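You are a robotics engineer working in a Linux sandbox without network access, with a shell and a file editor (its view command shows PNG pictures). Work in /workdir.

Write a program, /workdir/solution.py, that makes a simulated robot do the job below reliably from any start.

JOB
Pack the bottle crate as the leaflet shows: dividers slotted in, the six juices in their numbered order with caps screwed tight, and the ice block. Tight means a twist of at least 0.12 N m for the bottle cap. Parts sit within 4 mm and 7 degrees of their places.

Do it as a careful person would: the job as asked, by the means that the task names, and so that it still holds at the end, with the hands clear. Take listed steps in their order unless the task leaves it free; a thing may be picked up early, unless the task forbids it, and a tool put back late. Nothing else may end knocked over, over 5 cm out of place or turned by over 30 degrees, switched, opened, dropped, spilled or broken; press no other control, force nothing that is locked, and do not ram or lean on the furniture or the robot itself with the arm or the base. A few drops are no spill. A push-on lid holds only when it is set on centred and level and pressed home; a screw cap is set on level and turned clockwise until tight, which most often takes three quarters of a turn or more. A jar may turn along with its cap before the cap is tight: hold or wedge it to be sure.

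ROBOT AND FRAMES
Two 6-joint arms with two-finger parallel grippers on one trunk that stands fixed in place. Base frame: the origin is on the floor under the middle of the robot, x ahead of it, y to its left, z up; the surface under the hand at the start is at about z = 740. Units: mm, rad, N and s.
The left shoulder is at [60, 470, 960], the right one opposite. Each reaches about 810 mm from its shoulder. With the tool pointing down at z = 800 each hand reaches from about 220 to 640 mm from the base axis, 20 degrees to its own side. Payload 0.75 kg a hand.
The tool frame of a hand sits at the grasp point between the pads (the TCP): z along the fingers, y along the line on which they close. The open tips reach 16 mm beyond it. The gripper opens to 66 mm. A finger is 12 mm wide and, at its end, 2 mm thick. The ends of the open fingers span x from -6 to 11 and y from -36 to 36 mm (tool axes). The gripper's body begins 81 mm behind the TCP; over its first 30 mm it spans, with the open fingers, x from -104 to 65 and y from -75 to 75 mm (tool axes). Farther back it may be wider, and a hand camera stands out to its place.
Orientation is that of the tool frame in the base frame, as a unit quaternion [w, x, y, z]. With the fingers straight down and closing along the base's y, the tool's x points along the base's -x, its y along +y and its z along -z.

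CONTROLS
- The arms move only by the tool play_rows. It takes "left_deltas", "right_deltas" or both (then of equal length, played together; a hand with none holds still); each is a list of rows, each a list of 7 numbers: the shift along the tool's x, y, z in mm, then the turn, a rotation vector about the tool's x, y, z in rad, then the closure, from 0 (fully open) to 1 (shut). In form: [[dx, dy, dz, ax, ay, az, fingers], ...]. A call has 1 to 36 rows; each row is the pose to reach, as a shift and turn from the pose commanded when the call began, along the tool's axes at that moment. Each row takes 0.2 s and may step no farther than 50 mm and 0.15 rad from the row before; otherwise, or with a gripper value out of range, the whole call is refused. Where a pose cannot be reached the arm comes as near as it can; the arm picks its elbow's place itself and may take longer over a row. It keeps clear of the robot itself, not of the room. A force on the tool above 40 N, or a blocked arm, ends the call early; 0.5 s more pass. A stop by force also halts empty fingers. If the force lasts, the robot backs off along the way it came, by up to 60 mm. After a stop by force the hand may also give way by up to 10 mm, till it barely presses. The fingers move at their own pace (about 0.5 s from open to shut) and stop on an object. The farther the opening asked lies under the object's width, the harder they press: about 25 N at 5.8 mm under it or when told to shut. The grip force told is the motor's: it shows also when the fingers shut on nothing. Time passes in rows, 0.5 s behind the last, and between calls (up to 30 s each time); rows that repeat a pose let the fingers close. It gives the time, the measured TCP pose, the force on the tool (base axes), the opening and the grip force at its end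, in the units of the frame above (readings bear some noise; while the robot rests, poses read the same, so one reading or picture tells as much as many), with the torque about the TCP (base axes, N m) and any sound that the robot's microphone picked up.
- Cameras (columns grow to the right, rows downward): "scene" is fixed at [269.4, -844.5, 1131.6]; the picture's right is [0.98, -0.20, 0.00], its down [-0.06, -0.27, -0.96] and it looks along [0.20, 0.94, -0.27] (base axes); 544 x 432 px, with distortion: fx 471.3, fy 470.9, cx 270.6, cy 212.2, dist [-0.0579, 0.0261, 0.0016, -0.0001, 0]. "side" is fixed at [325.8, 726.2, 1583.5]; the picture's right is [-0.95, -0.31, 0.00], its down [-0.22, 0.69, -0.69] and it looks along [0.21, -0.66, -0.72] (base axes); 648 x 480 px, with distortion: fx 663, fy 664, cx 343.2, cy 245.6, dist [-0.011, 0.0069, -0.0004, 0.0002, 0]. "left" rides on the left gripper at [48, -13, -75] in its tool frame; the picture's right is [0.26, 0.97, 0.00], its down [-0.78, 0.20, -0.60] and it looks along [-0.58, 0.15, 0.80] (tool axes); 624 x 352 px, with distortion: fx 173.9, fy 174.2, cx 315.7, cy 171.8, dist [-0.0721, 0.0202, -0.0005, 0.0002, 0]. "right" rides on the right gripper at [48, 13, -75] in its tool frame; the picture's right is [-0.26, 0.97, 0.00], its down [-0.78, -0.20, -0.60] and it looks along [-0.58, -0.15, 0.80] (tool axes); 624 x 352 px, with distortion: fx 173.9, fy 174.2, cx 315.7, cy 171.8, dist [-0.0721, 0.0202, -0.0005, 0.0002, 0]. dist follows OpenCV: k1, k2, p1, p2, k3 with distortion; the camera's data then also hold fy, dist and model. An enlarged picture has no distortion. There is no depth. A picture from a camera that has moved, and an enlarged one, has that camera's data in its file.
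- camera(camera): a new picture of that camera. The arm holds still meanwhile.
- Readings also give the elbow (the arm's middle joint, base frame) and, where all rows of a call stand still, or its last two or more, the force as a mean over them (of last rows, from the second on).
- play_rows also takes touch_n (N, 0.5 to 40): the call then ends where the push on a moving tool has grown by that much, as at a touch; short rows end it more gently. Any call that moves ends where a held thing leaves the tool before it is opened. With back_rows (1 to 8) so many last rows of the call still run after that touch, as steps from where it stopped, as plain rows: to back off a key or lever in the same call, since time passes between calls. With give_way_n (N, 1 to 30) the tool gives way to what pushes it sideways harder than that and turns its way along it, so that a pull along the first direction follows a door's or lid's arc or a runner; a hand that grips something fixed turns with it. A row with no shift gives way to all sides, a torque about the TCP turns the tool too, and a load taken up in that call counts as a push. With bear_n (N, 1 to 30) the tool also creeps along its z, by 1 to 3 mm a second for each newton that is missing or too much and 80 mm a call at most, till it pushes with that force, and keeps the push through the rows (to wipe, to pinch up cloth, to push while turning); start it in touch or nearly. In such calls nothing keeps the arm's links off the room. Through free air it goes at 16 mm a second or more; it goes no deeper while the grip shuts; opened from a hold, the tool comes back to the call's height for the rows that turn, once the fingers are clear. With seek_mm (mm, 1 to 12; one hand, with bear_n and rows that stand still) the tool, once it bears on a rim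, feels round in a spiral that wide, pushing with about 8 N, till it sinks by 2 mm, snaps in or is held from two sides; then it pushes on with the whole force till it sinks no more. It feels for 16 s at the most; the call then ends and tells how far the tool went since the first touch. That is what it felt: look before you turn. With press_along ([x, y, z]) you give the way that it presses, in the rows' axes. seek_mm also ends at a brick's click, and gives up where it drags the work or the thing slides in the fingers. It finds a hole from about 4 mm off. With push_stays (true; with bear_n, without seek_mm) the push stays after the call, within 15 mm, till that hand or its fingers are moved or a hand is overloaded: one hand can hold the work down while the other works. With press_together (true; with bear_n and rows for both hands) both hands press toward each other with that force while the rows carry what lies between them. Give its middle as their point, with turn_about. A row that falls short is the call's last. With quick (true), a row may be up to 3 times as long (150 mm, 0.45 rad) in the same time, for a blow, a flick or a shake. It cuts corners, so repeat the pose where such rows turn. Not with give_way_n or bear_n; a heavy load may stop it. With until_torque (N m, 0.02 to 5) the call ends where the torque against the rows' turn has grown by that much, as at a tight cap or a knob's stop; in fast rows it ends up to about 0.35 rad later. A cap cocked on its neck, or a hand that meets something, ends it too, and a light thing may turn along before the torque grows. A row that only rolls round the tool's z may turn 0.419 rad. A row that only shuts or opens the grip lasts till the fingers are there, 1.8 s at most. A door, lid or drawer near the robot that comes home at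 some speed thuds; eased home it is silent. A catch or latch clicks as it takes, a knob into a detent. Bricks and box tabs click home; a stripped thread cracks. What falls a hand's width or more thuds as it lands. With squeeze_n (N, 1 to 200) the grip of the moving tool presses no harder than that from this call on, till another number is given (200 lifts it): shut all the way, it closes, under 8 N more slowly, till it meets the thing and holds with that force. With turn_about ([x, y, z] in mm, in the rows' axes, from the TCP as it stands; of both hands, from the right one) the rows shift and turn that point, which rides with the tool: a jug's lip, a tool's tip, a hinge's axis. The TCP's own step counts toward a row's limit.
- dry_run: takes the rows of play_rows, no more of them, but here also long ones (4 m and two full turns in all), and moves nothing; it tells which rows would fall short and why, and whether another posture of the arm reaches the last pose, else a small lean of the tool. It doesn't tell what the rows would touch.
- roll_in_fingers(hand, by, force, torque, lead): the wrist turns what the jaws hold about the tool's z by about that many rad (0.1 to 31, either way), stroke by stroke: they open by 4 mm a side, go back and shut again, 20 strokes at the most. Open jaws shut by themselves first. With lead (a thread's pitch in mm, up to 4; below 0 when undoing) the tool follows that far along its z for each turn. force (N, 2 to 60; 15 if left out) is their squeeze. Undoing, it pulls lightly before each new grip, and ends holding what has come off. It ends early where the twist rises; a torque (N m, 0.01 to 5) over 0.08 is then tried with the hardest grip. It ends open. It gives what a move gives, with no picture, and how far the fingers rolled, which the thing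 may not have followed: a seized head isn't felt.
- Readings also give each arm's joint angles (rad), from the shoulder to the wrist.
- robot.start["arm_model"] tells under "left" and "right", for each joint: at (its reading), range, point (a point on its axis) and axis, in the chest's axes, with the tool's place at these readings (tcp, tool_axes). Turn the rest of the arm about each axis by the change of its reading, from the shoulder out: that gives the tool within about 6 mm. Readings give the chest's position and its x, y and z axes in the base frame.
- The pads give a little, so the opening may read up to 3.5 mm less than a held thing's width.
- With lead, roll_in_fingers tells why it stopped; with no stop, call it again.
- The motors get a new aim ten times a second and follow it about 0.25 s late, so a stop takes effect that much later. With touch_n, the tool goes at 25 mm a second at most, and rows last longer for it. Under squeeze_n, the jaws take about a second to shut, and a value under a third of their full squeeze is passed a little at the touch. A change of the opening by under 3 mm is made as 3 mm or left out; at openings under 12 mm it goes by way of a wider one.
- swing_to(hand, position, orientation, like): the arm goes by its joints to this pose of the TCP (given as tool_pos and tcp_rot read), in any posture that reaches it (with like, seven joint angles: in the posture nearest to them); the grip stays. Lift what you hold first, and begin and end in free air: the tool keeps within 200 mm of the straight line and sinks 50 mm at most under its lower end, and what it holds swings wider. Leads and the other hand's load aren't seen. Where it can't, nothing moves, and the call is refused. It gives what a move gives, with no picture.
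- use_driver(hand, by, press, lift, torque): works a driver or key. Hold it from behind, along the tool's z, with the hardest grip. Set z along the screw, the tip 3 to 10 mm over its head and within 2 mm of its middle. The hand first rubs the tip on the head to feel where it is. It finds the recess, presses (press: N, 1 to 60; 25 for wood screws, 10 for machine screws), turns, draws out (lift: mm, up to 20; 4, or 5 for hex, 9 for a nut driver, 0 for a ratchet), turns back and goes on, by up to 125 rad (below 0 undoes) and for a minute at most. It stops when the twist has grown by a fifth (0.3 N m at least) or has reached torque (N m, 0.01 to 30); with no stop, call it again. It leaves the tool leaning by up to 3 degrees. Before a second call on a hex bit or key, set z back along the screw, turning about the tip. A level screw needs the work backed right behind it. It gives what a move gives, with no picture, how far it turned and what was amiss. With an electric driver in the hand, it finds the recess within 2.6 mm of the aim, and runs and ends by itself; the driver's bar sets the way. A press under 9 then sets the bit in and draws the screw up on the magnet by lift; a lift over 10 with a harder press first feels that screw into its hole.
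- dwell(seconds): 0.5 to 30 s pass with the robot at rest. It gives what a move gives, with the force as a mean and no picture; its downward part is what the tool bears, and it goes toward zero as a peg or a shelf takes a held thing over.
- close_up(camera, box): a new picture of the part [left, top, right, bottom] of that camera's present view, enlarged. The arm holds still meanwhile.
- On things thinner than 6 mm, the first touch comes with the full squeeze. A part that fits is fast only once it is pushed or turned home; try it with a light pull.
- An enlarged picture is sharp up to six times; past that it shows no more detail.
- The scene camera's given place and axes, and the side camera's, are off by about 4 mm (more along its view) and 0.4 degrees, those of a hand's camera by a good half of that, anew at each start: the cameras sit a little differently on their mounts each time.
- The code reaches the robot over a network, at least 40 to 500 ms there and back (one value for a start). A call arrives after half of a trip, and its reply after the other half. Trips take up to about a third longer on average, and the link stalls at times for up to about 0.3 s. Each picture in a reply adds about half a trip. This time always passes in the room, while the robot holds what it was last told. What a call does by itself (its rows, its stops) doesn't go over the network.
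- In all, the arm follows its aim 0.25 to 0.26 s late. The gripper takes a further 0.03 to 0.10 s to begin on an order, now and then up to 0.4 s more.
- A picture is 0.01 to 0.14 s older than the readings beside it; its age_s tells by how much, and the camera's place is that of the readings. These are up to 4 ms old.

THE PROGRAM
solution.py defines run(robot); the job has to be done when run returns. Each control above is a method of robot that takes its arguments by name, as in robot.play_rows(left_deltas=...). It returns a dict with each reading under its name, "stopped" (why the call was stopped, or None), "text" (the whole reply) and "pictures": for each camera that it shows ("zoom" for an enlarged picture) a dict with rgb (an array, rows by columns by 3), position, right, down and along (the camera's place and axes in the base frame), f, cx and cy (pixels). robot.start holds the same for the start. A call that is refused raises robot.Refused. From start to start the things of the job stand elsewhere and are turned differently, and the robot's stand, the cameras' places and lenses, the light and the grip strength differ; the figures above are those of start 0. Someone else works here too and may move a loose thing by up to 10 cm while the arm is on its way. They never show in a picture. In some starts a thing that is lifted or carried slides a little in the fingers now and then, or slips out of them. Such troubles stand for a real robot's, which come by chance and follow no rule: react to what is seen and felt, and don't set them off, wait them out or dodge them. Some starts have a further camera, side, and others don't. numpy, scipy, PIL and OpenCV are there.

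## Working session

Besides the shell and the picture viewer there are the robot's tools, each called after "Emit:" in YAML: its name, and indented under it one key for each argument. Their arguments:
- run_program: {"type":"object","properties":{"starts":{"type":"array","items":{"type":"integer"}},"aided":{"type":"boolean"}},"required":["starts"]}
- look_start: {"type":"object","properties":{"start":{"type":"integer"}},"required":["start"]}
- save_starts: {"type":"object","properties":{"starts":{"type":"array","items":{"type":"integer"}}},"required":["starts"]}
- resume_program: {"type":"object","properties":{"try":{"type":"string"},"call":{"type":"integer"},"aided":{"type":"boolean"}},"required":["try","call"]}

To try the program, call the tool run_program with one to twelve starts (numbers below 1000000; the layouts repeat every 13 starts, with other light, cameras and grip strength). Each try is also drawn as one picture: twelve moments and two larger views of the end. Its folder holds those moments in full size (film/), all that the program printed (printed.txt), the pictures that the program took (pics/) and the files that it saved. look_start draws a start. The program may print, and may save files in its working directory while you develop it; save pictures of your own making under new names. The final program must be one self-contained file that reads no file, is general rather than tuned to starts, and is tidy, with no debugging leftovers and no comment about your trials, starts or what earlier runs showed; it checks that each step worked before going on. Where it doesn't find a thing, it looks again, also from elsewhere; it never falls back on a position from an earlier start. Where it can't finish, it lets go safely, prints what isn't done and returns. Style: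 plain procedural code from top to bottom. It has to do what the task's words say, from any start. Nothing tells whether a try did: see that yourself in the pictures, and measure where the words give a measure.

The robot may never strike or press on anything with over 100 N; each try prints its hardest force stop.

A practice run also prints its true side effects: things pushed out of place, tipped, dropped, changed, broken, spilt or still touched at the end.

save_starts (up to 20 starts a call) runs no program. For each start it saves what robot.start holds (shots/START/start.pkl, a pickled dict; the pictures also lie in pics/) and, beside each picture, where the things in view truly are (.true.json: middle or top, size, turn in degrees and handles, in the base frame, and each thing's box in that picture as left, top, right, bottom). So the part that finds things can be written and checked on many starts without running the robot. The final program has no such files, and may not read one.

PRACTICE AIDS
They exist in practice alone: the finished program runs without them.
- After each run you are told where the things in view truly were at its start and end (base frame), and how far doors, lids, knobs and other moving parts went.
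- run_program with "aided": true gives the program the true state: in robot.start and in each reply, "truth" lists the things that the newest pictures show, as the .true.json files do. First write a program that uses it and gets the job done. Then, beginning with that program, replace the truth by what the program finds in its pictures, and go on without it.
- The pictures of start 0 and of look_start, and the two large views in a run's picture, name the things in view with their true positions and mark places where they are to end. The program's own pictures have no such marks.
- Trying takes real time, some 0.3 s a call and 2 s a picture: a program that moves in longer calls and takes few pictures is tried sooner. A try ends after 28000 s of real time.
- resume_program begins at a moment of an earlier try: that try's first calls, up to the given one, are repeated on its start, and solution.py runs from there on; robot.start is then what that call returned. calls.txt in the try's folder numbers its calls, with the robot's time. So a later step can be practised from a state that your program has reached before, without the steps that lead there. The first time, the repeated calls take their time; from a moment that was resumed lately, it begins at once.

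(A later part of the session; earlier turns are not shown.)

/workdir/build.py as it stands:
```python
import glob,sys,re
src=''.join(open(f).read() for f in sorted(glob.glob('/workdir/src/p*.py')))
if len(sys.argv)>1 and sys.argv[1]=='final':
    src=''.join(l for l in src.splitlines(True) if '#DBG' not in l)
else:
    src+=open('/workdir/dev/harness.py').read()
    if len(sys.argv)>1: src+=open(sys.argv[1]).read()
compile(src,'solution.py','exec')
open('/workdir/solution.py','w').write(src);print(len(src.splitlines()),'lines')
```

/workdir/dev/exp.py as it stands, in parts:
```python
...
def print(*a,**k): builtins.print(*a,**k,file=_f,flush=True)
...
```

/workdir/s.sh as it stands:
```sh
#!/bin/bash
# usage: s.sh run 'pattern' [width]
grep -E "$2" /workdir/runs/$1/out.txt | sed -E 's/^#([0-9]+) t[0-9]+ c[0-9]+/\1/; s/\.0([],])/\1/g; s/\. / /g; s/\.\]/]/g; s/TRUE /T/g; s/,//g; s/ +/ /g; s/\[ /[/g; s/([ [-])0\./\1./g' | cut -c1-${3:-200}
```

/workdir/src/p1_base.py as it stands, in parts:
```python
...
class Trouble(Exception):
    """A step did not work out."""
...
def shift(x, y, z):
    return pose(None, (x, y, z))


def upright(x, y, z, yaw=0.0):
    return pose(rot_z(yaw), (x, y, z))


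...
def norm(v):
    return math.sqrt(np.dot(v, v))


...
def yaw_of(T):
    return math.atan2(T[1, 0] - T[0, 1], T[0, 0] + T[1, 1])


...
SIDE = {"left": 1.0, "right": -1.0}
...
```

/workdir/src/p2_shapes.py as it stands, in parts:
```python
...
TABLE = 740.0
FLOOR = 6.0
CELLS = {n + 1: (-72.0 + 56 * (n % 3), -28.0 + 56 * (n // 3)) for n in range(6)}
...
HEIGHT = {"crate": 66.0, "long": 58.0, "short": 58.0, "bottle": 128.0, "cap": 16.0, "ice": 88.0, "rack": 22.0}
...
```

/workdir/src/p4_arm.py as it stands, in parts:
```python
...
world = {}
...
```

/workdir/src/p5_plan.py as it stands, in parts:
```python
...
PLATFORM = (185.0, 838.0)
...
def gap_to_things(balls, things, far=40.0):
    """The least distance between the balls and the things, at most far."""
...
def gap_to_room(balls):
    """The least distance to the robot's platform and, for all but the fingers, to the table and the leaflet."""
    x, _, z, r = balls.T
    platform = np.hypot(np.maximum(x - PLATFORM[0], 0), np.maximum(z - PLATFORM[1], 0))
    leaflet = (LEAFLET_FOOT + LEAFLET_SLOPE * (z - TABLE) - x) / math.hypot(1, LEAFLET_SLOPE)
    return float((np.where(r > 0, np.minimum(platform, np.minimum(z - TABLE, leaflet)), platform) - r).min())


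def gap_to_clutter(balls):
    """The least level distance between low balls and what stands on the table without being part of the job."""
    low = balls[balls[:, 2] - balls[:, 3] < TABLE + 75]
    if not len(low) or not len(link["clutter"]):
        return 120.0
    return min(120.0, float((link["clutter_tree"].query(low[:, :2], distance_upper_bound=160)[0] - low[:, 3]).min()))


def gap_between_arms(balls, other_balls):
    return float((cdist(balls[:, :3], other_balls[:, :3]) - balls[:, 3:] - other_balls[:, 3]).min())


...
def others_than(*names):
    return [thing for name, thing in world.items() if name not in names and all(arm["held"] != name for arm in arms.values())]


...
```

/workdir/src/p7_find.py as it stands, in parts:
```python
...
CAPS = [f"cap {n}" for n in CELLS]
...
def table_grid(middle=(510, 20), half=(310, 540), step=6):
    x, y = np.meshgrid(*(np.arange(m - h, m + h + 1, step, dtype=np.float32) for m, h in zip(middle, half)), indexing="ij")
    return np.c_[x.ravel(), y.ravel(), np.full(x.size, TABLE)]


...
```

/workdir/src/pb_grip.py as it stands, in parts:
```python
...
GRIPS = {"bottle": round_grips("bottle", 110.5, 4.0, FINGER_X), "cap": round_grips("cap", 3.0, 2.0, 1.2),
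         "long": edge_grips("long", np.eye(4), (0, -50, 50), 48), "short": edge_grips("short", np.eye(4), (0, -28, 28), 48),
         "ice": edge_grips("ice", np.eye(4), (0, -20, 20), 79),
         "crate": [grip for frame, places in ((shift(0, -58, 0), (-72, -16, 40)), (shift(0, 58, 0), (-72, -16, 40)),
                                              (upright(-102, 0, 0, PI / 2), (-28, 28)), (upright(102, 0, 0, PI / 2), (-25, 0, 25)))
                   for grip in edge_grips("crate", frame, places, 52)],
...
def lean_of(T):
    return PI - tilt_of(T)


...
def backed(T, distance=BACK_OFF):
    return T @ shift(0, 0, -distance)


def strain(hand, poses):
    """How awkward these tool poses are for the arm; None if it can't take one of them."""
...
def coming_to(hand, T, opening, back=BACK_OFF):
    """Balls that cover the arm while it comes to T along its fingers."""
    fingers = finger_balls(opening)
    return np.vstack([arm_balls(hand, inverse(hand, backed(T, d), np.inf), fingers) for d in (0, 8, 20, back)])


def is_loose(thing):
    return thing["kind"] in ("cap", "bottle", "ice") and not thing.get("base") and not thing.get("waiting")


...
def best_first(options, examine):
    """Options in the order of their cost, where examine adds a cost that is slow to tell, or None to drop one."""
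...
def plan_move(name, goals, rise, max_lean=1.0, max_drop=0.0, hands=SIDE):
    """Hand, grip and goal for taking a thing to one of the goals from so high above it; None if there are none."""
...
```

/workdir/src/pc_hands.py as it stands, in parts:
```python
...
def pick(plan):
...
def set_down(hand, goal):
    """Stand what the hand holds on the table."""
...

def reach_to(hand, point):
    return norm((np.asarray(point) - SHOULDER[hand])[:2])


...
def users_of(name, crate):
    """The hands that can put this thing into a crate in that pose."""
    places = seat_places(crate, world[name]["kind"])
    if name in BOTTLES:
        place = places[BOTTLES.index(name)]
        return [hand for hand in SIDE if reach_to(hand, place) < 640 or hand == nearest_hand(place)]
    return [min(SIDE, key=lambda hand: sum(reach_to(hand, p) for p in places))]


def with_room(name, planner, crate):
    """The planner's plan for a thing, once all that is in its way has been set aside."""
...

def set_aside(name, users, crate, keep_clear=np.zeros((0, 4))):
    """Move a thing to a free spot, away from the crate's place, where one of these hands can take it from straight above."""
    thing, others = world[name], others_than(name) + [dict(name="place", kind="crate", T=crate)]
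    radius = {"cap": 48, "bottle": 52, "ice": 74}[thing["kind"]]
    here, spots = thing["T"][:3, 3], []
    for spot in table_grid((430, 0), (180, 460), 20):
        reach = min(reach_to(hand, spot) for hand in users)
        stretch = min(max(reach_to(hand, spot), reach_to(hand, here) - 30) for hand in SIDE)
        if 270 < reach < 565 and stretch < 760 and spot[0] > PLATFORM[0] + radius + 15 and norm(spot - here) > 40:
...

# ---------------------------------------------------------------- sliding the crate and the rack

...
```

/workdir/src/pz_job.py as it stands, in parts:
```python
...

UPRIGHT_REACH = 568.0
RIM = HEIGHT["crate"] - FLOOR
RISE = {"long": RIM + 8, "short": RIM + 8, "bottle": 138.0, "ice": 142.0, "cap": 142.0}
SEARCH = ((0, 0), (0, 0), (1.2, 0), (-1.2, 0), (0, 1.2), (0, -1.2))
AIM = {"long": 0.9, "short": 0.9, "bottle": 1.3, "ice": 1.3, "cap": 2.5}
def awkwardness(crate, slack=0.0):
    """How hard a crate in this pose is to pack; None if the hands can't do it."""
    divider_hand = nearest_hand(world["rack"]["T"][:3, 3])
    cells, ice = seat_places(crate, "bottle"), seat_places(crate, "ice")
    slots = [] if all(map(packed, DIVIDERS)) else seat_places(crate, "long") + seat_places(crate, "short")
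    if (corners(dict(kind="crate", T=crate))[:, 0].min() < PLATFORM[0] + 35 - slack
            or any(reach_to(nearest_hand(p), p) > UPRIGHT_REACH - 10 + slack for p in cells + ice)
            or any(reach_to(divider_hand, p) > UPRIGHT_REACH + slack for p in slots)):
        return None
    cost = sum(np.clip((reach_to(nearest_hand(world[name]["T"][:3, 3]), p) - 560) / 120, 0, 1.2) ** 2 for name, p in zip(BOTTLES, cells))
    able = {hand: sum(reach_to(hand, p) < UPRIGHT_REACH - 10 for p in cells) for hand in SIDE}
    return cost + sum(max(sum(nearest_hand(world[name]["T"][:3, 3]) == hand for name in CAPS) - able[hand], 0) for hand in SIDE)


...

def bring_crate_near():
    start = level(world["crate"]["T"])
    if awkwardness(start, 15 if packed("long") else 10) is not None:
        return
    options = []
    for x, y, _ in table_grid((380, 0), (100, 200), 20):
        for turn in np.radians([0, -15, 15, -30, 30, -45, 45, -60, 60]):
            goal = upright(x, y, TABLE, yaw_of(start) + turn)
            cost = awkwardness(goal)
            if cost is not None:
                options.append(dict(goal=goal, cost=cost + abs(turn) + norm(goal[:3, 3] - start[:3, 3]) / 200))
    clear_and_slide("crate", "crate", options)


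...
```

```bash
cd /workdir && python3 - <<'E'
s=open('src/pc_hands.py').read()
old=s[s.index("def set_aside("):s.index("# ---------------------------------------------------------------- sliding the crate")]
new='''def room_to_take(thing, hands, crate, max_lean=1.0):
    """Whether one of the hands gets at the thing with the crate in this pose and full."""
    full = [dict(kind="crate", T=crate)] + [dict(kind="bottle", T=crate @ shift(x, y, FLOOR + 4)) for x, y in CELLS.values()]
    for hand, grip in itertools.product(hands, GRIPS[thing["kind"]]):
        T = thing["T"] @ grip["approach"]
        if lean_of(T) <= max_lean and strain(hand, (T, backed(T))) is not None:
            balls = coming_to(hand, T, grip["opening"])
            if min(gap_to_things(balls, full + [world["rack"]]), gap_to_room(balls)) > 7:
                return True
    return False


def set_aside(name, users, crate, keep_clear=np.zeros((0, 4))):
    """Move a thing to a free spot, away from the crate's place, where one of these hands can take it from straight above, or else nearer to them."""
    thing, others = world[name], others_than(name) + [dict(name="place", kind="crate", T=crate)]
    radius = {"cap": 48, "bottle": 52, "ice": 74}[thing["kind"]]
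    here, near_spots, half_way = thing["T"][:3, 3], [], []
    for spot in table_grid((450, 0), (200, 460), 20):
        reach = min(reach_to(hand, spot) for hand in users)
        stretch = min(max(reach_to(hand, spot), reach_to(hand, here) - 30) for hand in SIDE)
        option = dict(spot=spot, reach=reach, cost=norm(spot - here) / 400 + max(reach - 510, 0) / 100 + max(stretch - 590, 0) / 80)
        if reach > 270 and stretch < 760 and spot[0] > PLATFORM[0] + radius + 15 and norm(spot - here) > 40:
            if reach < 565:
                near_spots.append(option)
            elif reach < min(690, min(reach_to(hand, here) for hand in users) - 50):
                half_way.append(option)

    def examine(option):
        column = np.array([(*option["spot"][:2], TABLE + z, 0) for z in (8, 60, HEIGHT[thing["kind"]]) if z <= HEIGHT[thing["kind"]]])
        gap = min(gap_to_things(column, others, 200), gap_to_clutter(column), gap_between_arms(column, keep_clear) if len(keep_clear) else 200)
        max_lean = 0.01 if name in CAPS and option["reach"] < 565 else 1.0
        if gap > radius and room_to_take(dict(thing, T=upright(*option["spot"], yaw_of(thing["T"]))), users, crate, max_lean):
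            return max(radius + 25 - gap, 0) / 100
        return None

    def planner(spots):
        best = None
        for tried, option in enumerate(itertools.islice(best_first(spots, examine), 40)):
            plan = plan_move(name, [upright(*option["spot"], yaw_of(thing["T"]) + turn) for turn in np.radians(np.arange(0, 360, 45))], 25)
            best = plan if plan and (best is None or len(plan["obstacles"]) < len(best["obstacles"])) else best
            if best and (not best["obstacles"] or tried > 3):
                break
        return best

    plan = with_room(name, lambda: planner(near_spots) or planner(half_way), crate)
    if plan is None:
        raise Trouble(f"there is no spot for the {name}")
    pick(plan)
    set_down(plan["hand"], plan["goal"])


def free_the_shut_in(crate):
    """Set aside what no hand would get at once the crate is in this pose and full."""
    for thing in others_than():
        if is_loose(thing) and not room_to_take(thing, SIDE, crate):
            set_aside(thing["name"], users_of(thing["name"], crate), crate)


'''
s=s.replace(old,new)
s=s.replace('''    return [min(SIDE, key=lambda hand: sum(reach_to(hand, p) for p in places))]''','''    if name in CAPS:
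        return [hand for hand in SIDE if sum(reach_to(hand, p) < UPRIGHT_REACH for p in places) > 2] or list(SIDE)
    return [min(SIDE, key=lambda hand: sum(reach_to(hand, p) for p in places))]''')
s=s.replace("def reach_to(","UPRIGHT_REACH = 568.0\n\n\ndef reach_to(")
open('src/pc_hands.py','w').write(s)
s=open('src/pz_job.py').read()
s=s.replace("UPRIGHT_REACH = 568.0\n","")
s=s.replace('''    bring_crate_near()
    for name, seat''','''    bring_crate_near()
    free_the_shut_in(world["crate"]["T"])
    for name, seat''')
s=s.replace("return cost + sum(max(sum(","return cost + 2 * sum(max(sum(")
open('src/pz_job.py','w').write(s)
E
(timeout 570 python3 dev/mock.py 0-7 > m0.txt 2>&1 &) ; timeout 570 python3 dev/mock.py 7-13 > m1.txt 2>&1; sleep 20; cat m0.txt m1.txt | cut -c1-330
```

```text
0 ok cpu 66 sim 784 crate (340,-40,-81) rack 54/-24 22 c2L0 c3L0 crateL0 saR24 longR12 sbR12 saR12 b1L0 b2L35 b3L24 b4L12 b5L12 b6L35 c6R0 c3L0 c1R0 c5R0 c2L0 c4R24 c4R0 iceR45 iceR0 {'unwatched bottle 2': 3, 'unwatched bottle 5': 2, 'unwatched bottle 6': 1}
1 ok cpu 49 sim 764 crate (320,0,114) rack 0/0 19 crateR0 longR12 sbR0 saR0 b1L24 b2R35 b3L0 b4L45 b5L24 b6L0 c5R0 c2R0 c6L0 c3R0 c1R0 c4L24 c4L0 iceR35 iceL0 {}
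2 ok cpu 55 sim 769 crate (360,-40,-35) rack 84/0 22 b1L0 c5R0 crateR0 saR0 longR0 sbR0 saR0 b1L12 b2L24 b3L35 b4L35 b5L12 b6L45 c5R0 c2R0 c6R0 c3R0 c1R0 c4R12 c4R0 iceR54 iceR0 {'unwatched long': 1}
3 ok cpu 61 sim 787 crate (300,-40,-89) rack 0/0 22 b5L0 c1R0 c4L0 c5R0 crateR0 longR24 sbR12 saR0 b1L35 b2L0 b3L24 b4L0 b5L12 b6L24 c1R0 c4L0 c6R0 c2R0 c3R0 c5R0 iceR54 iceR0 {'unwatched cap 3': 1}
4 ok cpu 55 sim 773 crate (320,-20,-113) rack 49/-24 21 c3R0 crateL12 saR24 longR12 sbR0 saR0 b1L12 b2L0 b3L12 b4L12 b5L24 b6L24 c2R0 c4L0 c5L0 c3R0 c6R35 c6R0 c1L35 c1L0 iceR0 {'unwatched short b': 1, 'unwatched short a': 1}
5 ok cpu 58 sim 801 crate (320,-60,-92) rack 38/-24 22 b5L0 c3R12 crateL0 c4R24 saR12 longR12 sbR12 saR0 b1L35 b2L12 b3L24 b4L12 b5L24 b6L35 c4R0 c5R0 c6R0 c3L0 c2R0 c1R0 iceR45 iceR0 {'unwatched short b': 2, 'unwatched short a': 1}
7 ok cpu 71 sim 858 crate (300,0,-90) rack 152/-24 24 b3L0 c1R12 c4L0 c5R12 crateL0 saR18 longR12 sbR0 saR0 b1L0 b2L0 b3L12 b4L0 b5L35 b6L12 c5R0 c4L0 c2R0 c1R0 c6R0 c3R35 c3L0 iceL35 iceR0 {'unwatched short b': 2, 'unwatched short a': 1}
8 ok cpu 62 sim 789 crate (320,-20,-95) rack 0/0 21 b3L0 c6R0 crateL12 longR0 sbR0 saR0 b1L0 b2L0 b3L12 b4L12 b5L12 b6L24 c1R0 c3R0 c2R0 c6R0 c4L45 c4L0 c5R35 c5L0 iceR0 {'unwatched short b': 1, 'unwatched cap 6': 2}
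9 ok cpu 61 sim 833 crate (340,-20,-69) rack 111/-24 23 c3L0 c5L0 crateL0 c2R0 saR25 longR12 sbR12 saR12 b1L0 b2L12 b3L24 b4L0 b5L12 b6L24 c2R0 c3L0 c4R0 c5L0 c1L0 c6R12 c6R0 iceL35 iceR0 {'unwatched short b': 1, 'unwatched bottle 4': 1}
10 ok cpu 61 sim 835 crate (360,-40,118) rack 0/0 24 b2L0 b3R24 c3R0 c5R12 crateL0 longR12 sbR0 saR0 b1L35 b2L24 b3R12 b4L35 b5L24 b6L24 c5R0 c3R0 c1L0 c4L0 c6R24 c6R0 c2R35 c2R0 iceL45 iceL0 {}
11 ok cpu 65 sim 744 crate (300,-60,91) rack 0/0 20 c6R0 crateR0 longR12 sbR0 saR0 b1L35 b2R24 b3L54 b4L35 b5L24 b6L0 c6R0 c4R0 c1R0 c5R0 c3R0 c2R35 c2R0 iceR35 iceL0 {'unwatched bottle 5': 1, 'unwatched bottle 6': 1, 'unwatched cap 5': 1, 'unwatched cap 2': 3}
12 ok cpu 46 sim 734 crate (340,-40,62) rack 0/0 20 crateL0 longR0 sbR0 saR0 b1L35 b2L35 b3L24 b4L35 b5L12 b6L0 c5R0 c6R0 c4R0 c3R0 c1R12 c1R0 c2R35 c2R0 iceR45 iceL0 {'unwatched bottle 5': 2}
```

```bash
cd /workdir && tail -1 m0.txt | cut -c1-200; python3 build.py
```

```text
5 ok cpu 58 sim 801 crate (320,-60,-92) rack 38/-24 22 b5L0 c3R12 crateL0 c4R24 saR12 longR12 sbR12 saR0 b1L35 b2L12 b3L24 b4L12 b5L24 b6L35 c4R0 c5R0 c6R0 c3L0 c2R0 c1R0 iceR45 iceR0 {'unwatched shor
2426 lines
```

Emit:
run_program:
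  starts: [20,21,22,23]
  aided: true

```text
start 20: the program ran to its end; ended at 375 s after 211 calls; force stops 0; side effects: day cross1 is still touched; picture: runs/035_start20/film.png
truly, at the start (base frame, mm): bottle crate middle [530.0, 160.0, 773.0], turned -90.0 degrees; long divider middle [649.0, -65.0, 775.0], turned -64.0 degrees; short divider middle [584.0, -97.0, 775.0], turned -64.0 degrees; short divider middle [617.0, -81.0, 775.0], turned -64.0 degrees; ice block middle [675.0, 262.0, 784.0], turned 79.0 degrees; juice bottle middle [536.0, 340.0, 804.0], turned -28.0 degrees; juice bottle middle [532.0, 437.0, 804.0], turned 145.0 degrees; juice bottle middle [349.0, 129.0, 804.0], turned 120.0 degrees; juice bottle middle [330.0, 439.0, 804.0], turned 62.0 degrees; juice bottle middle [639.0, 106.0, 804.0], turned -67.0 degrees; juice bottle middle [353.0, 261.0, 804.0], turned 22.0 degrees; bottle cap middle [466.0, 14.0, 748.0], turned 22.0 degrees; bottle cap middle [370.0, -206.0, 748.0], turned -102.0 degrees; bottle cap middle [655.0, -231.0, 748.0], turned 61.0 degrees; bottle cap middle [421.0, 171.0, 748.0], turned -168.0 degrees; bottle cap middle [372.0, 62.0, 748.0], turned 84.0 degrees
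truly, at the end (base frame, mm): bottle crate middle [309.0, -39.0, 773.0], turned -89.0 degrees; long divider middle [308.0, -22.0, 775.0], turned -89.0 degrees; short divider middle [497.0, -134.0, 775.0], turned -85.0 degrees; short divider middle [299.0, 5.0, 840.0], turned -179.0 degrees; ice block middle [675.0, 262.0, 784.0], turned 79.0 degrees; juice bottle middle [536.0, 340.0, 804.0], turned -28.0 degrees; juice bottle middle [532.0, 437.0, 804.0], turned 145.0 degrees; juice bottle middle [274.0, 220.0, 804.0], turned 118.0 degrees; juice bottle middle [330.0, 439.0, 804.0], turned 62.0 degrees; juice bottle middle [639.0, 106.0, 804.0], turned -67.0 degrees; juice bottle middle [353.0, 261.0, 804.0], turned 22.0 degrees; bottle cap middle [452.0, -140.0, 748.0], turned 22.0 degrees; bottle cap middle [370.0, -206.0, 748.0], turned -102.0 degrees; bottle cap middle [655.0, -231.0, 748.0], turned 61.0 degrees; bottle cap middle [435.0, 338.0, 748.0], turned -170.0 degrees; bottle cap middle [272.0, -180.0, 748.0], turned 175.0 degrees
Setback: the crate is not where it was last seen.
EXC  line 701, in zoom_on
    return zoom(hand, [*(middle - half), *(middle + half)])
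  File "solution.py", line 683, in zoom
    T = camera_pose(hand, read + arms[hand]["offset"])
                          ~~~~~^~~~~~~~~~~~~~~~~~~~~~
TypeError: unsupported operand type(s) for +: 'NoneType' and 'float'

start 21: the program ran to its end; ended at 1056 s after 641 calls; force stops 0; side effects: day cap1 is still touched; picture: runs/035_start21/film.png
truly, at the start (base frame, mm): bottle crate middle [517.0, -5.0, 773.0], turned -95.0 degrees; long divider middle [602.0, -311.0, 775.0], turned -73.0 degrees; short divider middle [533.0, -333.0, 775.0], turned -73.0 degrees; short divider middle [568.0, -322.0, 775.0], turned -73.0 degrees; ice block middle [510.0, -173.0, 784.0], turned -16.0 degrees; juice bottle middle [478.0, 196.0, 804.0], turned -129.0 degrees; juice bottle middle [341.0, 181.0, 804.0], turned 55.0 degrees; juice bottle middle [347.0, 81.0, 804.0], turned -97.0 degrees; juice bottle middle [607.0, 187.0, 804.0], turned 88.0 degrees; juice bottle middle [391.0, 261.0, 804.0], turned 24.0 degrees; juice bottle middle [682.0, 242.0, 804.0], turned 141.0 degrees; bottle cap middle [278.0, -189.0, 748.0], turned 95.0 degrees; bottle cap middle [432.0, -279.0, 748.0], turned -59.0 degrees; bottle cap middle [439.0, -357.0, 748.0], turned 84.0 degrees; bottle cap middle [626.0, 39.0, 748.0], turned 76.0 degrees; bottle cap middle [636.0, -114.0, 748.0], turned 70.0 degrees
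truly, at the end (base frame, mm): bottle crate middle [302.0, -41.0, 773.0], turned -94.0 degrees; long divider middle [304.0, -25.0, 775.0], turned -94.0 degrees; short divider middle [301.0, -53.0, 775.0], turned -4.0 degrees; short divider middle [306.0, 2.0, 775.0], turned -4.0 degrees; ice block middle [510.0, -173.0, 784.0], turned -16.0 degrees; juice bottle middle [281.0, 33.0, 810.0], turned 176.0 degrees; juice bottle middle [274.0, -23.0, 811.0], turned 85.0 degrees; juice bottle middle [272.0, -80.0, 810.0], turned -95.0 degrees; juice bottle middle [335.0, 29.0, 810.0], turned 91.0 degrees; juice bottle middle [331.0, -26.0, 810.0], turned -5.0 degrees; juice bottle middle [329.0, -82.0, 810.0], turned 88.0 degrees; bottle cap middle [272.0, -80.0, 869.0], turned -64.0 degrees; bottle cap middle [275.0, -23.0, 870.0], turned 44.0 degrees; bottle cap middle [281.0, 33.0, 869.0], turned -161.0 degrees; bottle cap middle [626.0, 39.0, 748.0], turned 76.0 degrees; bottle cap middle [636.0, -114.0, 748.0], turned 70.0 degrees
EXC ^^^^^^^^^^^
  File "solution.py", line 2050, in twist
    stopped = play(hand, [aim] * (sink != 0) + [aim @ upright(0, 0, 0, angle * min(i + 1, steps) / steps) for i in range(steps + 1)])
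                         ~~~~~~^~~~~~~~~~~~~
TypeError: can't multiply sequence by non-int of type 'numpy.bool'

start 22: the program ran to its end; ended at 1174 s after 514 calls; force stops 0; side effects: none; picture: runs/035_start22/film.png
truly, at the start (base frame, mm): bottle crate middle [516.0, 124.0, 773.0], turned -84.0 degrees; long divider middle [662.0, -64.0, 775.0], turned -85.0 degrees; short divider middle [590.0, -71.0, 775.0], turned -85.0 degrees; short divider middle [626.0, -68.0, 775.0], turned -85.0 degrees; ice block middle [655.0, 164.0, 784.0], turned -77.0 degrees; juice bottle middle [539.0, 344.0, 804.0], turned -123.0 degrees; juice bottle middle [635.0, 352.0, 804.0], turned 32.0 degrees; juice bottle middle [716.0, 426.0, 804.0], turned 12.0 degrees; juice bottle middle [608.0, 439.0, 804.0], turned 134.0 degrees; juice bottle middle [441.0, 314.0, 804.0], turned 116.0 degrees; juice bottle middle [271.0, 260.0, 804.0], turned 128.0 degrees; bottle cap middle [342.0, 178.0, 748.0], turned 116.0 degrees; bottle cap middle [237.0, -40.0, 748.0], turned 68.0 degrees; bottle cap middle [319.0, 60.0, 748.0], turned 43.0 degrees; bottle cap middle [514.0, -162.0, 748.0], turned -69.0 degrees; bottle cap middle [386.0, 90.0, 748.0], turned 14.0 degrees
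truly, at the end (base frame, mm): bottle crate middle [353.0, -8.0, 773.0], turned -70.0 degrees; long divider middle [365.0, 15.0, 803.0], turned -86.0 degrees; short divider middle [512.0, -69.0, 775.0], turned -109.0 degrees; short divider middle [325.0, -1.0, 762.0], turned 109.0 degrees; ice block middle [655.0, 164.0, 784.0], turned -77.0 degrees; juice bottle middle [539.0, 344.0, 804.0], turned -123.0 degrees; juice bottle middle [635.0, 352.0, 804.0], turned 32.0 degrees; juice bottle middle [716.0, 426.0, 804.0], turned 12.0 degrees; juice bottle middle [608.0, 439.0, 804.0], turned 134.0 degrees; juice bottle middle [441.0, 314.0, 804.0], turned 116.0 degrees; juice bottle middle [271.0, 260.0, 804.0], turned 128.0 degrees; bottle cap middle [342.0, 178.0, 748.0], turned 116.0 degrees; bottle cap middle [333.0, -216.0, 748.0], turned -72.0 degrees; bottle cap middle [252.0, -158.0, 748.0], turned 135.0 degrees; bottle cap middle [514.0, -162.0, 748.0], turned -69.0 degrees; bottle cap middle [251.0, 160.0, 748.0], turned -78.0 degrees
Setback: the short b was not seen in the fingers.
Setback: the short b was not seen in the fingers.
Setback: the short b was not seen in the fingers.
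Setback: the fingers met something at the short a.
Setback: the fingers met something at the short a.
Setback: the fingers met something at the short a.
Setback: the fingers met something at the short a.
Setback: the fingers met something at the short a.
Setback: the fingers met something at the short a.
Setback: the fingers met something at the short a.
Setback: the fingers met something at the short a.
Setback: the fingers met something at the short a.
Not done: the short a is not in the crate; the bottle 1 is not in the crate; the bottle 2 is not in the crate; the bottle 3 is not in the crate; the bottle 4 is not in the crate; the bottle 5 is not in the crate; the bottle 6 is not in the crate; the ice is not in the crate; the bottle 1 has no tight cap; the bottle 2 has no tight cap; the bottle 3 has no tight cap; the bottle 4 has no tight cap; the bottle 5 has no tight cap; the bottle 6 has no tight cap.

start 23: the program ran to its end; ended at 1507 s after 920 calls; force stops 0; side effects: day cap1 is still touched; picture: runs/035_start23/film.png
truly, at the start (base frame, mm): bottle crate middle [573.0, 170.0, 773.0], turned 178.0 degrees; long divider middle [594.0, -175.0, 775.0], turned -105.0 degrees; short divider middle [524.0, -157.0, 775.0], turned -105.0 degrees; short divider middle [559.0, -166.0, 775.0], turned -105.0 degrees; ice block middle [775.0, 402.0, 784.0], turned 27.0 degrees; juice bottle middle [390.0, 215.0, 804.0], turned -103.0 degrees; juice bottle middle [413.0, 90.0, 804.0], turned 83.0 degrees; juice bottle middle [468.0, 8.0, 804.0], turned 121.0 degrees; juice bottle middle [357.0, 342.0, 804.0], turned 66.0 degrees; juice bottle middle [540.0, 349.0, 804.0], turned -160.0 degrees; juice bottle middle [673.0,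 306.0, 804.0], turned 52.0 degrees; bottle cap middle [295.0, 125.0, 748.0], turned -119.0 degrees; bottle cap middle [623.0, -55.0, 748.0], turned -26.0 degrees; bottle cap middle [378.0, -62.0, 748.0], turned 8.0 degrees; bottle cap middle [358.0, 152.0, 748.0], turned 82.0 degrees; bottle cap middle [386.0, 29.0, 748.0], turned 93.0 degrees
truly, at the end (base frame, mm): bottle crate middle [368.0, -38.0, 773.0], turned 119.0 degrees; long divider middle [376.0, -52.0, 775.0], turned -61.0 degrees; short divider middle [362.0, -27.0, 775.0], turned -151.0 degrees; short divider middle [389.0, -77.0, 775.0], turned -151.0 degrees; ice block middle [775.0, 402.0, 784.0], turned 27.0 degrees; juice bottle middle [428.0, -85.0, 810.0], turned -60.0 degrees; juice bottle middle [400.0, -38.0, 810.0], turned 118.0 degrees; juice bottle middle [373.0, 11.0, 810.0], turned 119.0 degrees; juice bottle middle [380.0, -115.0, 810.0], turned 119.0 degrees; juice bottle middle [352.0, -65.0, 810.0], turned -152.0 degrees; juice bottle middle [324.0, -18.0, 810.0], turned 29.0 degrees; bottle cap middle [373.0, 11.0, 869.0], turned -54.0 degrees; bottle cap middle [351.0, -65.0, 869.0], turned 99.0 degrees; bottle cap middle [400.0, -38.0, 869.0], turned 52.0 degrees; bottle cap middle [324.0, -18.0, 869.0], turned 143.0 degrees; bottle cap middle [428.0, -86.0, 869.0], turned -125.0 degrees
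Setback: the cap did not go on the bottle 2.
Setback: the cap 4 is not where it was last seen.
EXC ^^^^^^^^^^^
  File "solution.py", line 2050, in twist
    stopped = play(hand, [aim] * (sink != 0) + [aim @ upright(0, 0, 0, angle * min(i + 1, steps) / steps) for i in range(steps + 1)])
                         ~~~~~~^~~~~~~~~~~~~
TypeError: can't multiply sequence by non-int of type 'numpy.bool'
```

```bash
cd /workdir; ./s.sh 035_start20 "." 175 | grep -vE "at grip|shut |set down|found|line up|^ " | tail -32; echo; ./s.sh 035_start22 "." 175 | grep -vE "at grip|shut |set down|found|line up|^ " | sed -n '12,48p'
```

```text
138 CHECKPOINT recovered
138 slide crate crate left <300.0 -40.0 740.0 y-89.9 t0.0> lean .00 .00
144 slid None [1.9 5.6 -1.2] 7.80
148 slide rack short a right <530.6 -126.0 740.0 y-87.5 t0.0> lean 18.00 .00
150 refind short a right <581.8 -94.5 746.1 y-63.3 t0.2> .97 115 moved [-.6 -.1 .1] T[584 -97 775] y-64.0 t0 err [-2.2 2.4 .1] .7
156 slid None [.9 .3 -.3] 3.00
160 refind rack right <528.5 -126.7 736.7 y-87.8 t0.7> .69 237 moved [-2 -.7 -3.3] 
160 plan long right lean 12.00 cost .62 drop .00 <306.2 -21.6 748.3 y-89.0 t0.5> []
162 refind long right <561.1 -126.1 744.9 y-87.6 t1.8> .82 128 moved [-3.4 -.3 -1.1] T[564 -127 775] y-88.0 t6 err [-3.8 .9 -1.1] .4
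171 refind crate left <305.2 -38.0 741.0 y-88.6 t0.4> .74 447 moved [-.6 -.3 1 ] T[309 -39 773] y-89.0 t0 err [-3.8 1.2 1 ] .4
171 held long [.95] 2 in hand [-1.6 .2 -1 ] [.5 .6 .3] T[308 -20 845] y-89.0 t1 err [-3.8 1.2 .9] -.2
176 refind crate left <305.3 -38.0 740.9 y-88.6 t0.4> .76 453 moved [-.5 -.5 .9] T[309 -39 773] y-89.0 t0 err [-3.6 1.2 .9] .4
176 held long [.94] 2 in hand [-.5 -.1 .2] [-0 0 .1] T[310 -23 845] y-88.0 t0 err [-3.8 1.9 .5] -.6
181 refind crate left <305.2 -37.9 741.0 y-88.5 t0.4> .75 448 moved [-.8 -.6 1 ] T[309 -39 773] y-89.0 t0 err [-3.8 1.3 1 ] .5
181 held long [.91] 2 in hand [-.1 .1 -.1] [0 0 -0] T[310 -22 844] y-89.0 t0 err [-3.7 1.8 -.1] .4
186 refind crate left <305.3 -38.1 740.9 y-88.5 t0.3> .74 455 moved [-.6 -.8 .9] T[309 -39 773] y-89.0 t0 err [-3.6 1.1 .9] .5
186 held long [.93] 2 in hand [.2 -0 .1] [-0 .1 -0 ] T[309 -22 844] y-89.0 t1 err [-3 2.3 .5] .2
190 lowered 54.00 [.4 0 -.1] [.7 .3 1.5]
191 refind crate right <305.7 -37.2 740.5 y-88.6 t0.1> 1.00 91 moved [-.3 -0 .5] T[309 -39 773] y-89.0 t0 err [-3.3 1.8 .5] .4
192 refind crate left <305.2 -38.0 740.9 y-88.6 t0.3> .75 437 moved [-.4 -.9 .9] T[309 -39 773] y-89.0 t0 err [-3.7 1.1 .9] .4
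192 held long [.87] 2 in hand [-.1 .1 .1] [.1 -.1 -0 ] T[309 -23 823] y-89.0 t0 err [-3.8 2 .4] .4
192 entered [-.2 .8 -.3] [.4 .2 -.1]
193 lowered 18.00 [.6 .3 1 ] [0 2.2 1.4]
194 lowered 4.00 [.8 .8 1.6] [.6 -.4 5.2]
199 refind crate left <304.0 -38.2 740.9 y-88.6 t0.6> .74 567 moved [-2 .6 .9] T[309 -39 773] y-89.0 t0 err [-4.8 1.1 .9] .4
199 seated long 2 [.6 -.5 .4] [0 .1 -.1] .91 260 [.1 .3 .2] T[308 -22 775] y-89.0 t0 err [-2.9 -1.3 .7] .2
199 CHECKPOINT long
199 plan short b right lean .00 cost .48 drop .00 <305.0 5.3 746.2 y-178.7 t0.1> []
201 refind short b right <528.6 -120.9 746.1 y-84.0 t0.7> .53 151 moved [.1 5.9 .1] T[529 -129 775] y-88.0 t6 err [-.8 8.1 .1] 4.0
211 EXC Traceback (most recent call last):
TypeError: unsupported operand type(s) for +: 'NoneType' and 'float'
211 END

105 refind cap 6 right <238.1 -41.8 741.3 y4.5 t0.4> .88 109 moved [.1 -1.8 1.3] T[237 -40 748] y68.0 t0 err [1.2 -1.8 1.3] -63.5
116 slide rack short a right <543.3 -77.8 740.0 y-108.5 t0.0> lean 26.70 24.01
119 refind short a right <591.3 -69.8 744.6 y-84.2 t0.3> .96 136 moved [-1.5 -.7 -1.4] T[590 -71 775] y-85.0 t0 err [1.2 1.3 -1.4] .8
124 slid None [.4 -3 -.9] 2.90
128 refind rack right <549.3 -76.9 736.2 y-108.3 t0.6> .83 222 moved [6 .9 -3.8] 
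128 plan long right lean 12.00 cost .85 drop .00 <337.4 -2.1 745.5 y-68.1 t0.1> []
130 refind long right <581.5 -89.8 744.7 y-108.4 t0.2> .93 175 moved [-2 -1.5 -1.3] T[581 -91 775] y-109.0 t0 err [.6 1.1 -1.3] .6
139 refind crate left <345.1 -17.5 739.2 y-68.2 t0.7> .76 444 moved [.4 2.9 -.8] T[344 -19 773] y-68.0 t0 err [.7 1.7 -.8] -.2
139 held long [.89] 2 in hand [1 -.8 -.8] [.3 .7 2.3] T[338 -1 845] y-69.0 t0 err [2.1 -.4 -.2] -1.1
144 refind crate left <344.9 -17.6 739.1 y-68.2 t0.6> .77 453 moved [.5 2.6 -.9] T[344 -19 773] y-68.0 t0 err [.6 1.6 -.9] -.2
144 held long [.87] 2 in hand [.3 .4 -0 ] [.1 -.2 -.6] T[337 -6 845] y-66.0 t1 err [2 -1 .4] -1.1
149 refind crate left <345.0 -18.0 739.2 y-68.3 t0.6> .77 449 moved [.3 2.5 -.8] T[344 -19 773] y-68.0 t0 err [.6 1.2 -.8] -.3
149 held long [.91] 2 in hand [-.1 .2 -.1] [.1 -0 -.3] T[338 -3 845] y-67.0 t1 err [1.9 -1.1 -.1] -.6
154 refind crate left <345.1 -18.0 739.2 y-68.3 t0.7> .75 448 moved [.7 2.3 -.8] T[344 -19 773] y-68.0 t0 err [.8 1.2 -.8] -.3
154 held long [.91] 2 in hand [0 -.4 .6] [-.2 .2 .6] T[338 -4 843] y-67.0 t0 err [1.9 -1.2 -.2] -1.4
158 lowered 54.00 [1 -1.2 2.4] [1.1 -.7 6.2]
160 refind crate left <344.5 -17.9 739.3 y-68.2 t0.6> .78 435 moved [-.1 2.2 -.7] T[344 -19 773] y-68.0 t0 err [.2 1.3 -.7] -.2
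160 held long [.9] 2 in hand [.5 .2 -.5] [-.6 -1.8 -.4] T[337 -6 828] y-67.0 t2 err [1.9 -.9 .1] -.2
160 entered [.2 -.8 4.5] [-.1 2.1 .6]
161 lowered 18.00 [2.4 2.1 17.9] [-5.9 -8.7 24]
162 lowered 4.00 [1.4 3.6 18.9] [-5.1 -8.4 22.9]
167 refind crate left <347.1 -14.5 739.1 y-68.7 t0.6> .64 557 moved [.5 2.5 -.9] T[347 -15 773] y-69.0 t0 err [-.2 .7 -.9] .3
167 seated long 2 [-1.9 -3.7 .3] [-1.7 1.4 1 ] .55 230 [.2 .3 .3] T[334 0 804] y-65.0 t23 err [3.7 -2.1 -27.8] -2.2
167 CHECKPOINT long
167 plan short b right lean 12.00 cost .67 drop .00 <330.3 23.8 746.9 y-158.2 t0.0> []
169 refind short b right <547.6 -77.3 744.5 y-108.4 t0.0> .90 138 moved [-1.8 -.5 -1.5] T[547 -79 775] y-109.0 t0 err [.6 1.7 -1.5] .6
179 refind crate left <354.9 -8.6 739.5 y-70.1 t0.6> .78 502 moved [1.1 -.1 -.5] T[353 -8 773] y-70.0 t0 err [1.8 -.3 -.5] -.1
179 held short b [.42] 2 in hand [-3.8 .1 -1.2] [7.4 5.6 2.3] T[331 24 864] y-160.0 t45 err [3.8 -4.5 -23.9] -1.8
184 refind crate left <354.9 -8.6 739.5 y-70.0 t0.5> .76 529 moved [.7 -.3 -.5] T[353 -8 773] y-70.0 t0 err [1.8 -.4 -.5] -.0
184 held short b [.34] 2 in hand [-3.1 2.3 -1.9] [-1.8 1.1 -5.4] T[334 32 870] y-165.0 t51 err [5.4 6.2 -21.9] 11.0
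187 refind crate left <354.7 -8.6 739.6 y-70.0 t0.5> .74 540 moved [.7 .1 -.4] T[353 -8 773] y-70.0 t0 err [1.6 -.4 -.4] .0
187 held short b [.33] 2 in hand [-2.6 .6 5.7] [-.9 1.5 -3.9] T[334 33 878] y-165.0 t51 err [7.1 4.5 -30.7] 9.6
188 SETBACK Trouble('the short b was not seen in the fingers') ['pack' 'put_in_crate' 'enter' 'line_up' 'check_held']
188 CHECKPOINT setback
206 find near crate <353.9 -7.8 739.9 y-69.7 t0.0> [(0.92 1338) (0.92 1338) (0.66 1324) (0.37 1329)] T[353 -8 773] y-70.0 t0 err [.9 .2 -.1] .3
206 find near rack <547.7 -76.3 740.0 y-108.8 t0.1> [(0.79 1208) (0.79 1208) (0.75 1224) (0.8 1202)] 
206 CHECKPOINT recovered
```

```bash
cd /workdir && for r in 21 23; do ./s.sh 035_start$r "tight|capped|sits|straighten|SETBACK|PRESS|seated" 190 | sed -E 's/T\[[-0-9 ]*\] y[-0-9.]* (t[0-9]+) err/\1 e/g'; tail -1 runs/035_start$r/out.txt; echo; done; ./s.sh 035_start20 "." 175 | grep -B8 SETBACK | cut -c1-150
```

```text
120 seated long 2 [.5 -.7 -1.5] [-.6 .1 -0 ] .76 220 [.3 .3 .2] t0 e [-2 4.5 -.2] -.3
158 seated short b 2 [.1 -.1 .1] [-0 -.1 -.4] .95 224 [.2 .1 .3] t0 e [-1.3 4.3 1.4] -.3
182 seated short a 2 [-.4 -.1 .4] [-.1 0 -.4] .95 202 [.3 .1 .2] t0 e [-2.5 4.6 1.5] -.4
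212 seated bottle 1 2 [.7 .4 1.7] [.2 .1 2.2] .78 373 [.1 .1 .3] t0 e [.2 3.8 2.3] 2.1
243 seated bottle 2 2 [0 1.8 1.2] [.4 -.4 .1] .70 293 [.1 .1 .3] t0 e [1 3.6 1.9] -1.0
281 seated bottle 3 2 [2.2 .9 -.5] [-.6 -1.1 -.3] .60 338 [.1 .2 .3] t0 e [.5 5.8 -.3] -.2
327 seated bottle 4 1 [-1.8 3.5 -4 ] [2.5 .9 -8.3] .68 185 [.4 .2 .7] t0 e [.6 2.6 -4 ] -14.5
365 seated bottle 5 2 [-1.3 -1.3 1 ] [-1.4 .4 -.8] .78 364 [.2 .2 .3] t0 e [-.4 2.2 1.4] -.0
408 seated bottle 6 2 [-1.5 -.1 .9] [-.2 .4 0 ] .65 344 [.2 .3 .4] t0 e [.6 4.2 1.3] -.1
438 sits [-2.1 -1.6 -.4] .95
463 tight 8.70 [0 .04 .03 .09 .05 .04 .05 .03 .07 .03 .09 .18 .26 .23 .54] z 882.55 [-1.2 .2 -.4]
465 straighten [-0 -.04]
469 capped bottle 3 1 115.72 .88 .78 t0 e [-1.2 4.4 1.2] -28.5 t0 e [-1 4.6 .4] 1.8 t0 e [-1.3 4.4 .9] -.3
491 sits [2.1 0 -.6] 1.67
513 tight 8.20 [0 .04 .03 .06 .03 .04 .09 .02 .06 .09 .24 .3] z 884.34 [-2.9 -.9 -.1]
515 straighten [-.02 0]
520 capped bottle 6 2 115.58 .94 .64 t0 e [54.3 2.7 1.2] -35.6 t0 e [-3.3 2.2 .6] -7.9 t0 e [-1.4 4.2 .4] -.3
547 sits [.1 -.4 -.3] .52
573 tight 9.00 [0 .05 .04 .07 .02 .05 .05 .06 .04 .07 .04 .07 .21 .24 .26 .35] z 884.60 [2.2 4.1 -.2]
575 straighten [-.01 -0]
580 capped bottle 1 2 114.76 .75 .67 t0 e [-1.1 4.1 1.6] 72.2 t0 e [-1.9 4.9 1.8] 3.6 t0 e [-1.4 3.9 .9] -.2
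600 sits [2.7 -1.2 -.6] 1.16
625 tight 8.30 [0 .04 .04 .07 .03 .07 .08 .06 .04 .13 .19 .18 .22 .24 .44] z 882.80 [1.4 1.4 .2]
627 straighten [-.03 0]
631 capped bottle 2 1 117.34 .85 .83 t0 e [-1.9 4.2 2.6] 35.3 t0 e [-1.7 4.8 .3] -6.5 t0 e [-1.5 3.7 .3] -.3
 screw_tight(hand loose)
 File "solution.py" line 2173 in screw_tight
 if not tighten(hand bottle cap["turned"]):
 File "solution.py" line 2081 in tighten
#641 t1056 c235 END

163 seated long 2 [.6 .2 .3] [-0 .2 .3] .89 255 [.5 1 .3] t0 e [-2.3 -.3 1.3] .6
206 seated short b 2 [.9 -.7 2.4] [-.2 .2 0 ] .85 174 [1.7 .9 .4] t0 e [-4.4 1.5 3.3] .1
245 seated short a 2 [-.8 -.5 .2] [-.4 .1 -.1] .92 187 [.7 .4 .3] t0 e [-3.5 2.6 1.5] -.2
283 seated bottle 1 2 [.6 2.9 -.2] [2 -.3 -1.5] .69 352 [.3 .3 .3] t0 e [-3.6 3 1.1] -.8
325 seated bottle 2 2 [-.5 1.5 1.7] [.6 -.3 -1.4] .67 368 [.2 .3 .3] t0 e [-3.9 4 3.2] 1.3
370 seated bottle 3 2 [-1.8 1.1 1.5] [.3 .6 -2.1] .69 351 [.2 .2 .4] t0 e [-3.2 1.9 2.1] -3.2
420 seated bottle 4 2 [2.9 -2 2.2] [-.2 -1 2.6] .71 376 [.3 .3 .4] t0 e [-3.1 3.7 2.5] 1.3
465 seated bottle 5 2 [-1.1 3 3.9] [1.6 0 .8] .59 374 [.2 .3 .5] t0 e [-4.2 4.2 3.5] .7
504 seated bottle 6 2 [-.2 5.3 1.3] [2.8 1.5 -2.1] .59 355 [.2 .2 .3] t0 e [-5.6 4.3 1.8] -.2
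530 sits [.8 -1.2 1.1] .58
553 tight 7.90 [0 .07 .05 .05 .09 .07 .12 .12 .15 .21 .2 .28 .3] z 878.28 [-6.6 -6.5 .2]
555 straighten [-.02 -.05]
560 capped bottle 1 2 123.11 .37 .41 t4 e [-13.1 7.1 -45.4] 45.1 t0 e [44 27.1 1.5] -15.2 t0 e [-4.7 1.2 1.6] .3
584 sits [-5 -2.3 8.3] 2.12
584 SETBACK Trouble('the cap did not go on the bottle 2') ['cap_next_bottle' 'set_cap_on']
632 sits [1.1 .2 -.8] .89
652 tight 8.30 [0 .06 .03 .05 .07 .07 .05 .05 .04 .11 .25 .25 .44] z 883.10 [-1.6 -4 -.1]
654 straighten [0 -0]
658 capped bottle 2 1 113.55 .94 .89 t0 e [-2.8 3 -.5] 67.7 t0 e [-4 3 1] 1.9 t0 e [-3.6 2.4 .8] .2
684 sits [.6 .2 -1.1] 1.02
708 tight 8.60 [0 .03 0 .03 .04 .05 .1 .1 .01 .08 .16 .11 .24 .46] z 880.06 [.4 .3 4.5]
710 straighten [-.08 -.03]
715 capped bottle 4 2 114.31 .80 .69 t0 e [-50.2 -27.8 -.2] 63.6 t0 e [-4.5 2.3 .5] .1 t0 e [-4.3 1.9 -.4] .8
742 sits [-.3 -.6 -1 ] .74
763 tight 8.30 [0 .05 .05 .05 .04 .06 .06 .05 .03 .1 .24 .24 .48] z 881.00 [-4.7 4.1 -.7]
765 straighten [-.03 -.01]
770 capped bottle 3 2 115.93 .85 .69 t0 e [-3.3 3.4 2.5] -15.4 t0 e [-3.6 2.8 1.5] -8.4 t0 e [-3.2 3.4 1.7] -.1
791 sits [.1 -.9 -1.3] .80
812 tight 8.30 [0 .05 .05 .04 .05 .06 .07 .06 .05 .12 .25 .25 .39] z 880.60 [-.5 -.8 2.2]
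814 straighten [-.03 -.04]
819 capped bottle 6 2 115.65 .86 .66 t0 e [-3.3 3.7 2.3] -19.3 t0 e [-3.2 4.5 1.6] 4.6 t0 e [-3 3.3 1.5] -.1
834 SETBACK Trouble('the cap 4 is not where it was last seen') ['cap_next_bottle' 'set_cap_on' 'pick' 'approach']
881 sits [.4 .7 -1 ] .17
904 tight 8.30 [0 .05 .03 .07 .12 .03 .06 .03 .05 .09 .23 .23 .34] z 881.19 [1.5 .6 6.3]
906 straighten [-.02 -.05]
910 capped bottle 5 1 117.89 .94 .77 t0 e [-3.9 1.3 3.8] 25.5 t0 e [-4.4 1.8 .9] 6.6 t0 e [-4 2.1 .9] .1
 screw_tight(hand loose)
 File "solution.py" line 2173 in screw_tight
 if not tighten(hand bottle cap["turned"]):
 File "solution.py" line 2081 in tighten
#920 t1507 c343 END

98 set down cap 5 <430.9 340.5 740.3 y0.4 t0.3>
100 plan cap 6 right lean 12.00 cost .57 drop .00 <270.0 -180.0 740.0 y90.8 t0.0> []
103 refind cap 6 right <368.8 64.0 739.7 y0.7 t0.9> .90 113 moved [-0 -.3 -.3] T[372 62 748] y84.0 t0 err [-3.1 2.1 -.3] -83.3
107 at grip cap 6 [2.6 .2 .1] [.1 .3 -.1]
108 shut cap 6 31.80 20.50
112 set down cap 6 <269.7 -180.1 739.0 y91.1 t0.2>
114 slide crate crate left <300.0 .0 740.0 y-89.8 t0.0> lean .00 .00
118 refind crate left <531.1 162.9 735.3 y-91.7 t0.1> .15 447 moved [4.6 .3 -4.7] T[488 76 773] y-90.0 t0 err [43.1 86.9 -4.7] -1.7
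118 SETBACK Trouble('the crate is not where it was last seen') ['bring_crate_near' 'clear_and_slide' 'slide_thing' 'approach']
```

```bash
cd /workdir/runs/035_start23 && python3 - <<'E'
import os,glob,re,numpy as np
calls=[l.split() for l in open('calls.txt') if l[0].isdigit()]
t={int(c[0]):float(c[1]) for c in calls}
import collections
print(collections.Counter(c[3] for c in calls))
S=sorted((int(re.search(r'state_(\d+)',f)[1]),os.path.getmtime(f)) for f in glob.glob('state_*.pkl'))
t0=S[0][1]
for (a,ta),(b,tb) in zip(S,S[1:]):
    n=sum(1 for c in calls if a<int(c[0])<=b and c[3]=='close_up')
    print(a,b,'real %.0f sim %.0f pics %d calls %d'%(tb-ta,t[b]-t[a],n,b-a-n),end=' | ')
E
echo; ls | grep -E "_(55[0-9]|56[0-9]|58[0-9])_"; cd ../..; ./s.sh 035_start23 "^#(55[3-9]|56[0-9]|58[0-9]|834) " 170
```

```text
Counter({'play_rows': 677, 'close_up': 241, 'swing_to': 2})
45 163 real 322 sim 218 pics 20 calls 98 | 163 206 real 133 sim 58 pics 17 calls 26 | 206 245 real 93 sim 51 pics 13 calls 26 | 245 283 real 107 sim 56 pics 13 calls 25 | 283 325 real 113 sim 59 pics 15 calls 27 | 325 370 real 129 sim 69 pics 15 calls 30 | 370 420 real 143 sim 79 pics 17 calls 33 | 420 465 real 123 sim 68 pics 17 calls 28 | 465 504 real 110 sim 65 pics 15 calls 24 | 504 560 real 159 sim 90 pics 9 calls 47 | 560 584 real 68 sim 38 pics 7 calls 17 | 584 608 real 66 sim 38 pics 8 calls 16 | 608 658 real 147 sim 96 pics 8 calls 42 | 658 715 real 152 sim 87 pics 9 calls 48 | 715 770 real 142 sim 86 pics 9 calls 46 | 770 819 real 131 sim 72 pics 9 calls 40 | 819 834 real 32 sim 30 pics 2 calls 13 | 834 854 real 45 sim 26 pics 8 calls 12 | 854 910 real 155 sim 101 pics 8 calls 48 | 
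o111_559_refindcrate.jpg
o112_560_fitbottle1.jpg
o113_562_refindcap3.jpg
o116_584_fitcap3.jpg
553 tight 7.90 [0 .07 .05 .05 .09 .07 .12 .12 .15 .21 .2 .28 .3] z 878.28 [-6.6 -6.5 .2]
555 straighten [-.02 -.05]
559 refind crate right <362.3 -37.8 741.6 y119.2 t0.0> .74 90 moved [-.9 -.1 1.6] T[367 -39 773] y119.0 t0 err [-4.7 1.2 1.6] .2
560 capped bottle 1 2 123.11 .37 .41 T[434 -95 924] y-118.0 t4 err [-13.1 7.1 -45.4] 45.1 T[378 -115 810] y120.0 t0 err [44 27.1 1.5] -15.2 T[367 -39 773] y119.0 t0 err [
560 CHECKPOINT cap 5
560 plan cap 3 right lean .00 cost .11 drop .00 <394.5 -38.1 865.0 y-.7 t0.0> []
560 plan cap 3 right lean .00 cost .11 drop .00 <394.5 -38.1 865.0 y-.7 t0.0> []
562 refind cap 3 right <290.8 -197.5 740.7 y0.4 t0.5> .93 106 moved [-.6 .4 .7] T[294 -199 748] y9.0 t0 err [-3.3 1.4 .7] -8.6
565 at grip cap 3 [.2 -.2 .5] [-0 -.1 -0 ]
566 shut cap 3 31.80 32.80
580 stage [2.7 -1.7 2.6] low [.4 -.9 -0 ]
581 stage [2.5 -1 6.1] low [.4 -.9 -0 ]
582 stage [3 .8 11.6] low [.4 -.9 -0 ]
582 hooked [3 .8 11.6] [-4.9 -5.8 9.4]
584 held cap 3 [.69 .82] 2 in hand [.1 0 -.7] [-0 -0 -0] T[404 -40 882] y137.0 t3 err [-1.7 2.1 1.7] -7.9 T[399 -38 810] y116.0 t1 err [-2 2 2.2] .7
584 sits [-5 -2.3 8.3] 2.12
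584 SETBACK Trouble('the cap did not go on the bottle 2') ['cap_next_bottle' 'set_cap_on']
584 CHECKPOINT setback
589 set down cap 3 <291.5 -195.9 740.9 y0.6 t0.5>
834 refind cap 4 right <534.6 -307.2 746.1 y41.9 t0.3> .47 103 moved [-9.6 -8.8 6.1] T[536 -310 748] y12.0 t0 err [-1.4 2.8 6.1] 29.9
834 SETBACK Trouble('the cap 4 is not where it was last seen') ['cap_next_bottle' 'set_cap_on' 'pick' 'approach']
834 CHECKPOINT setback
```

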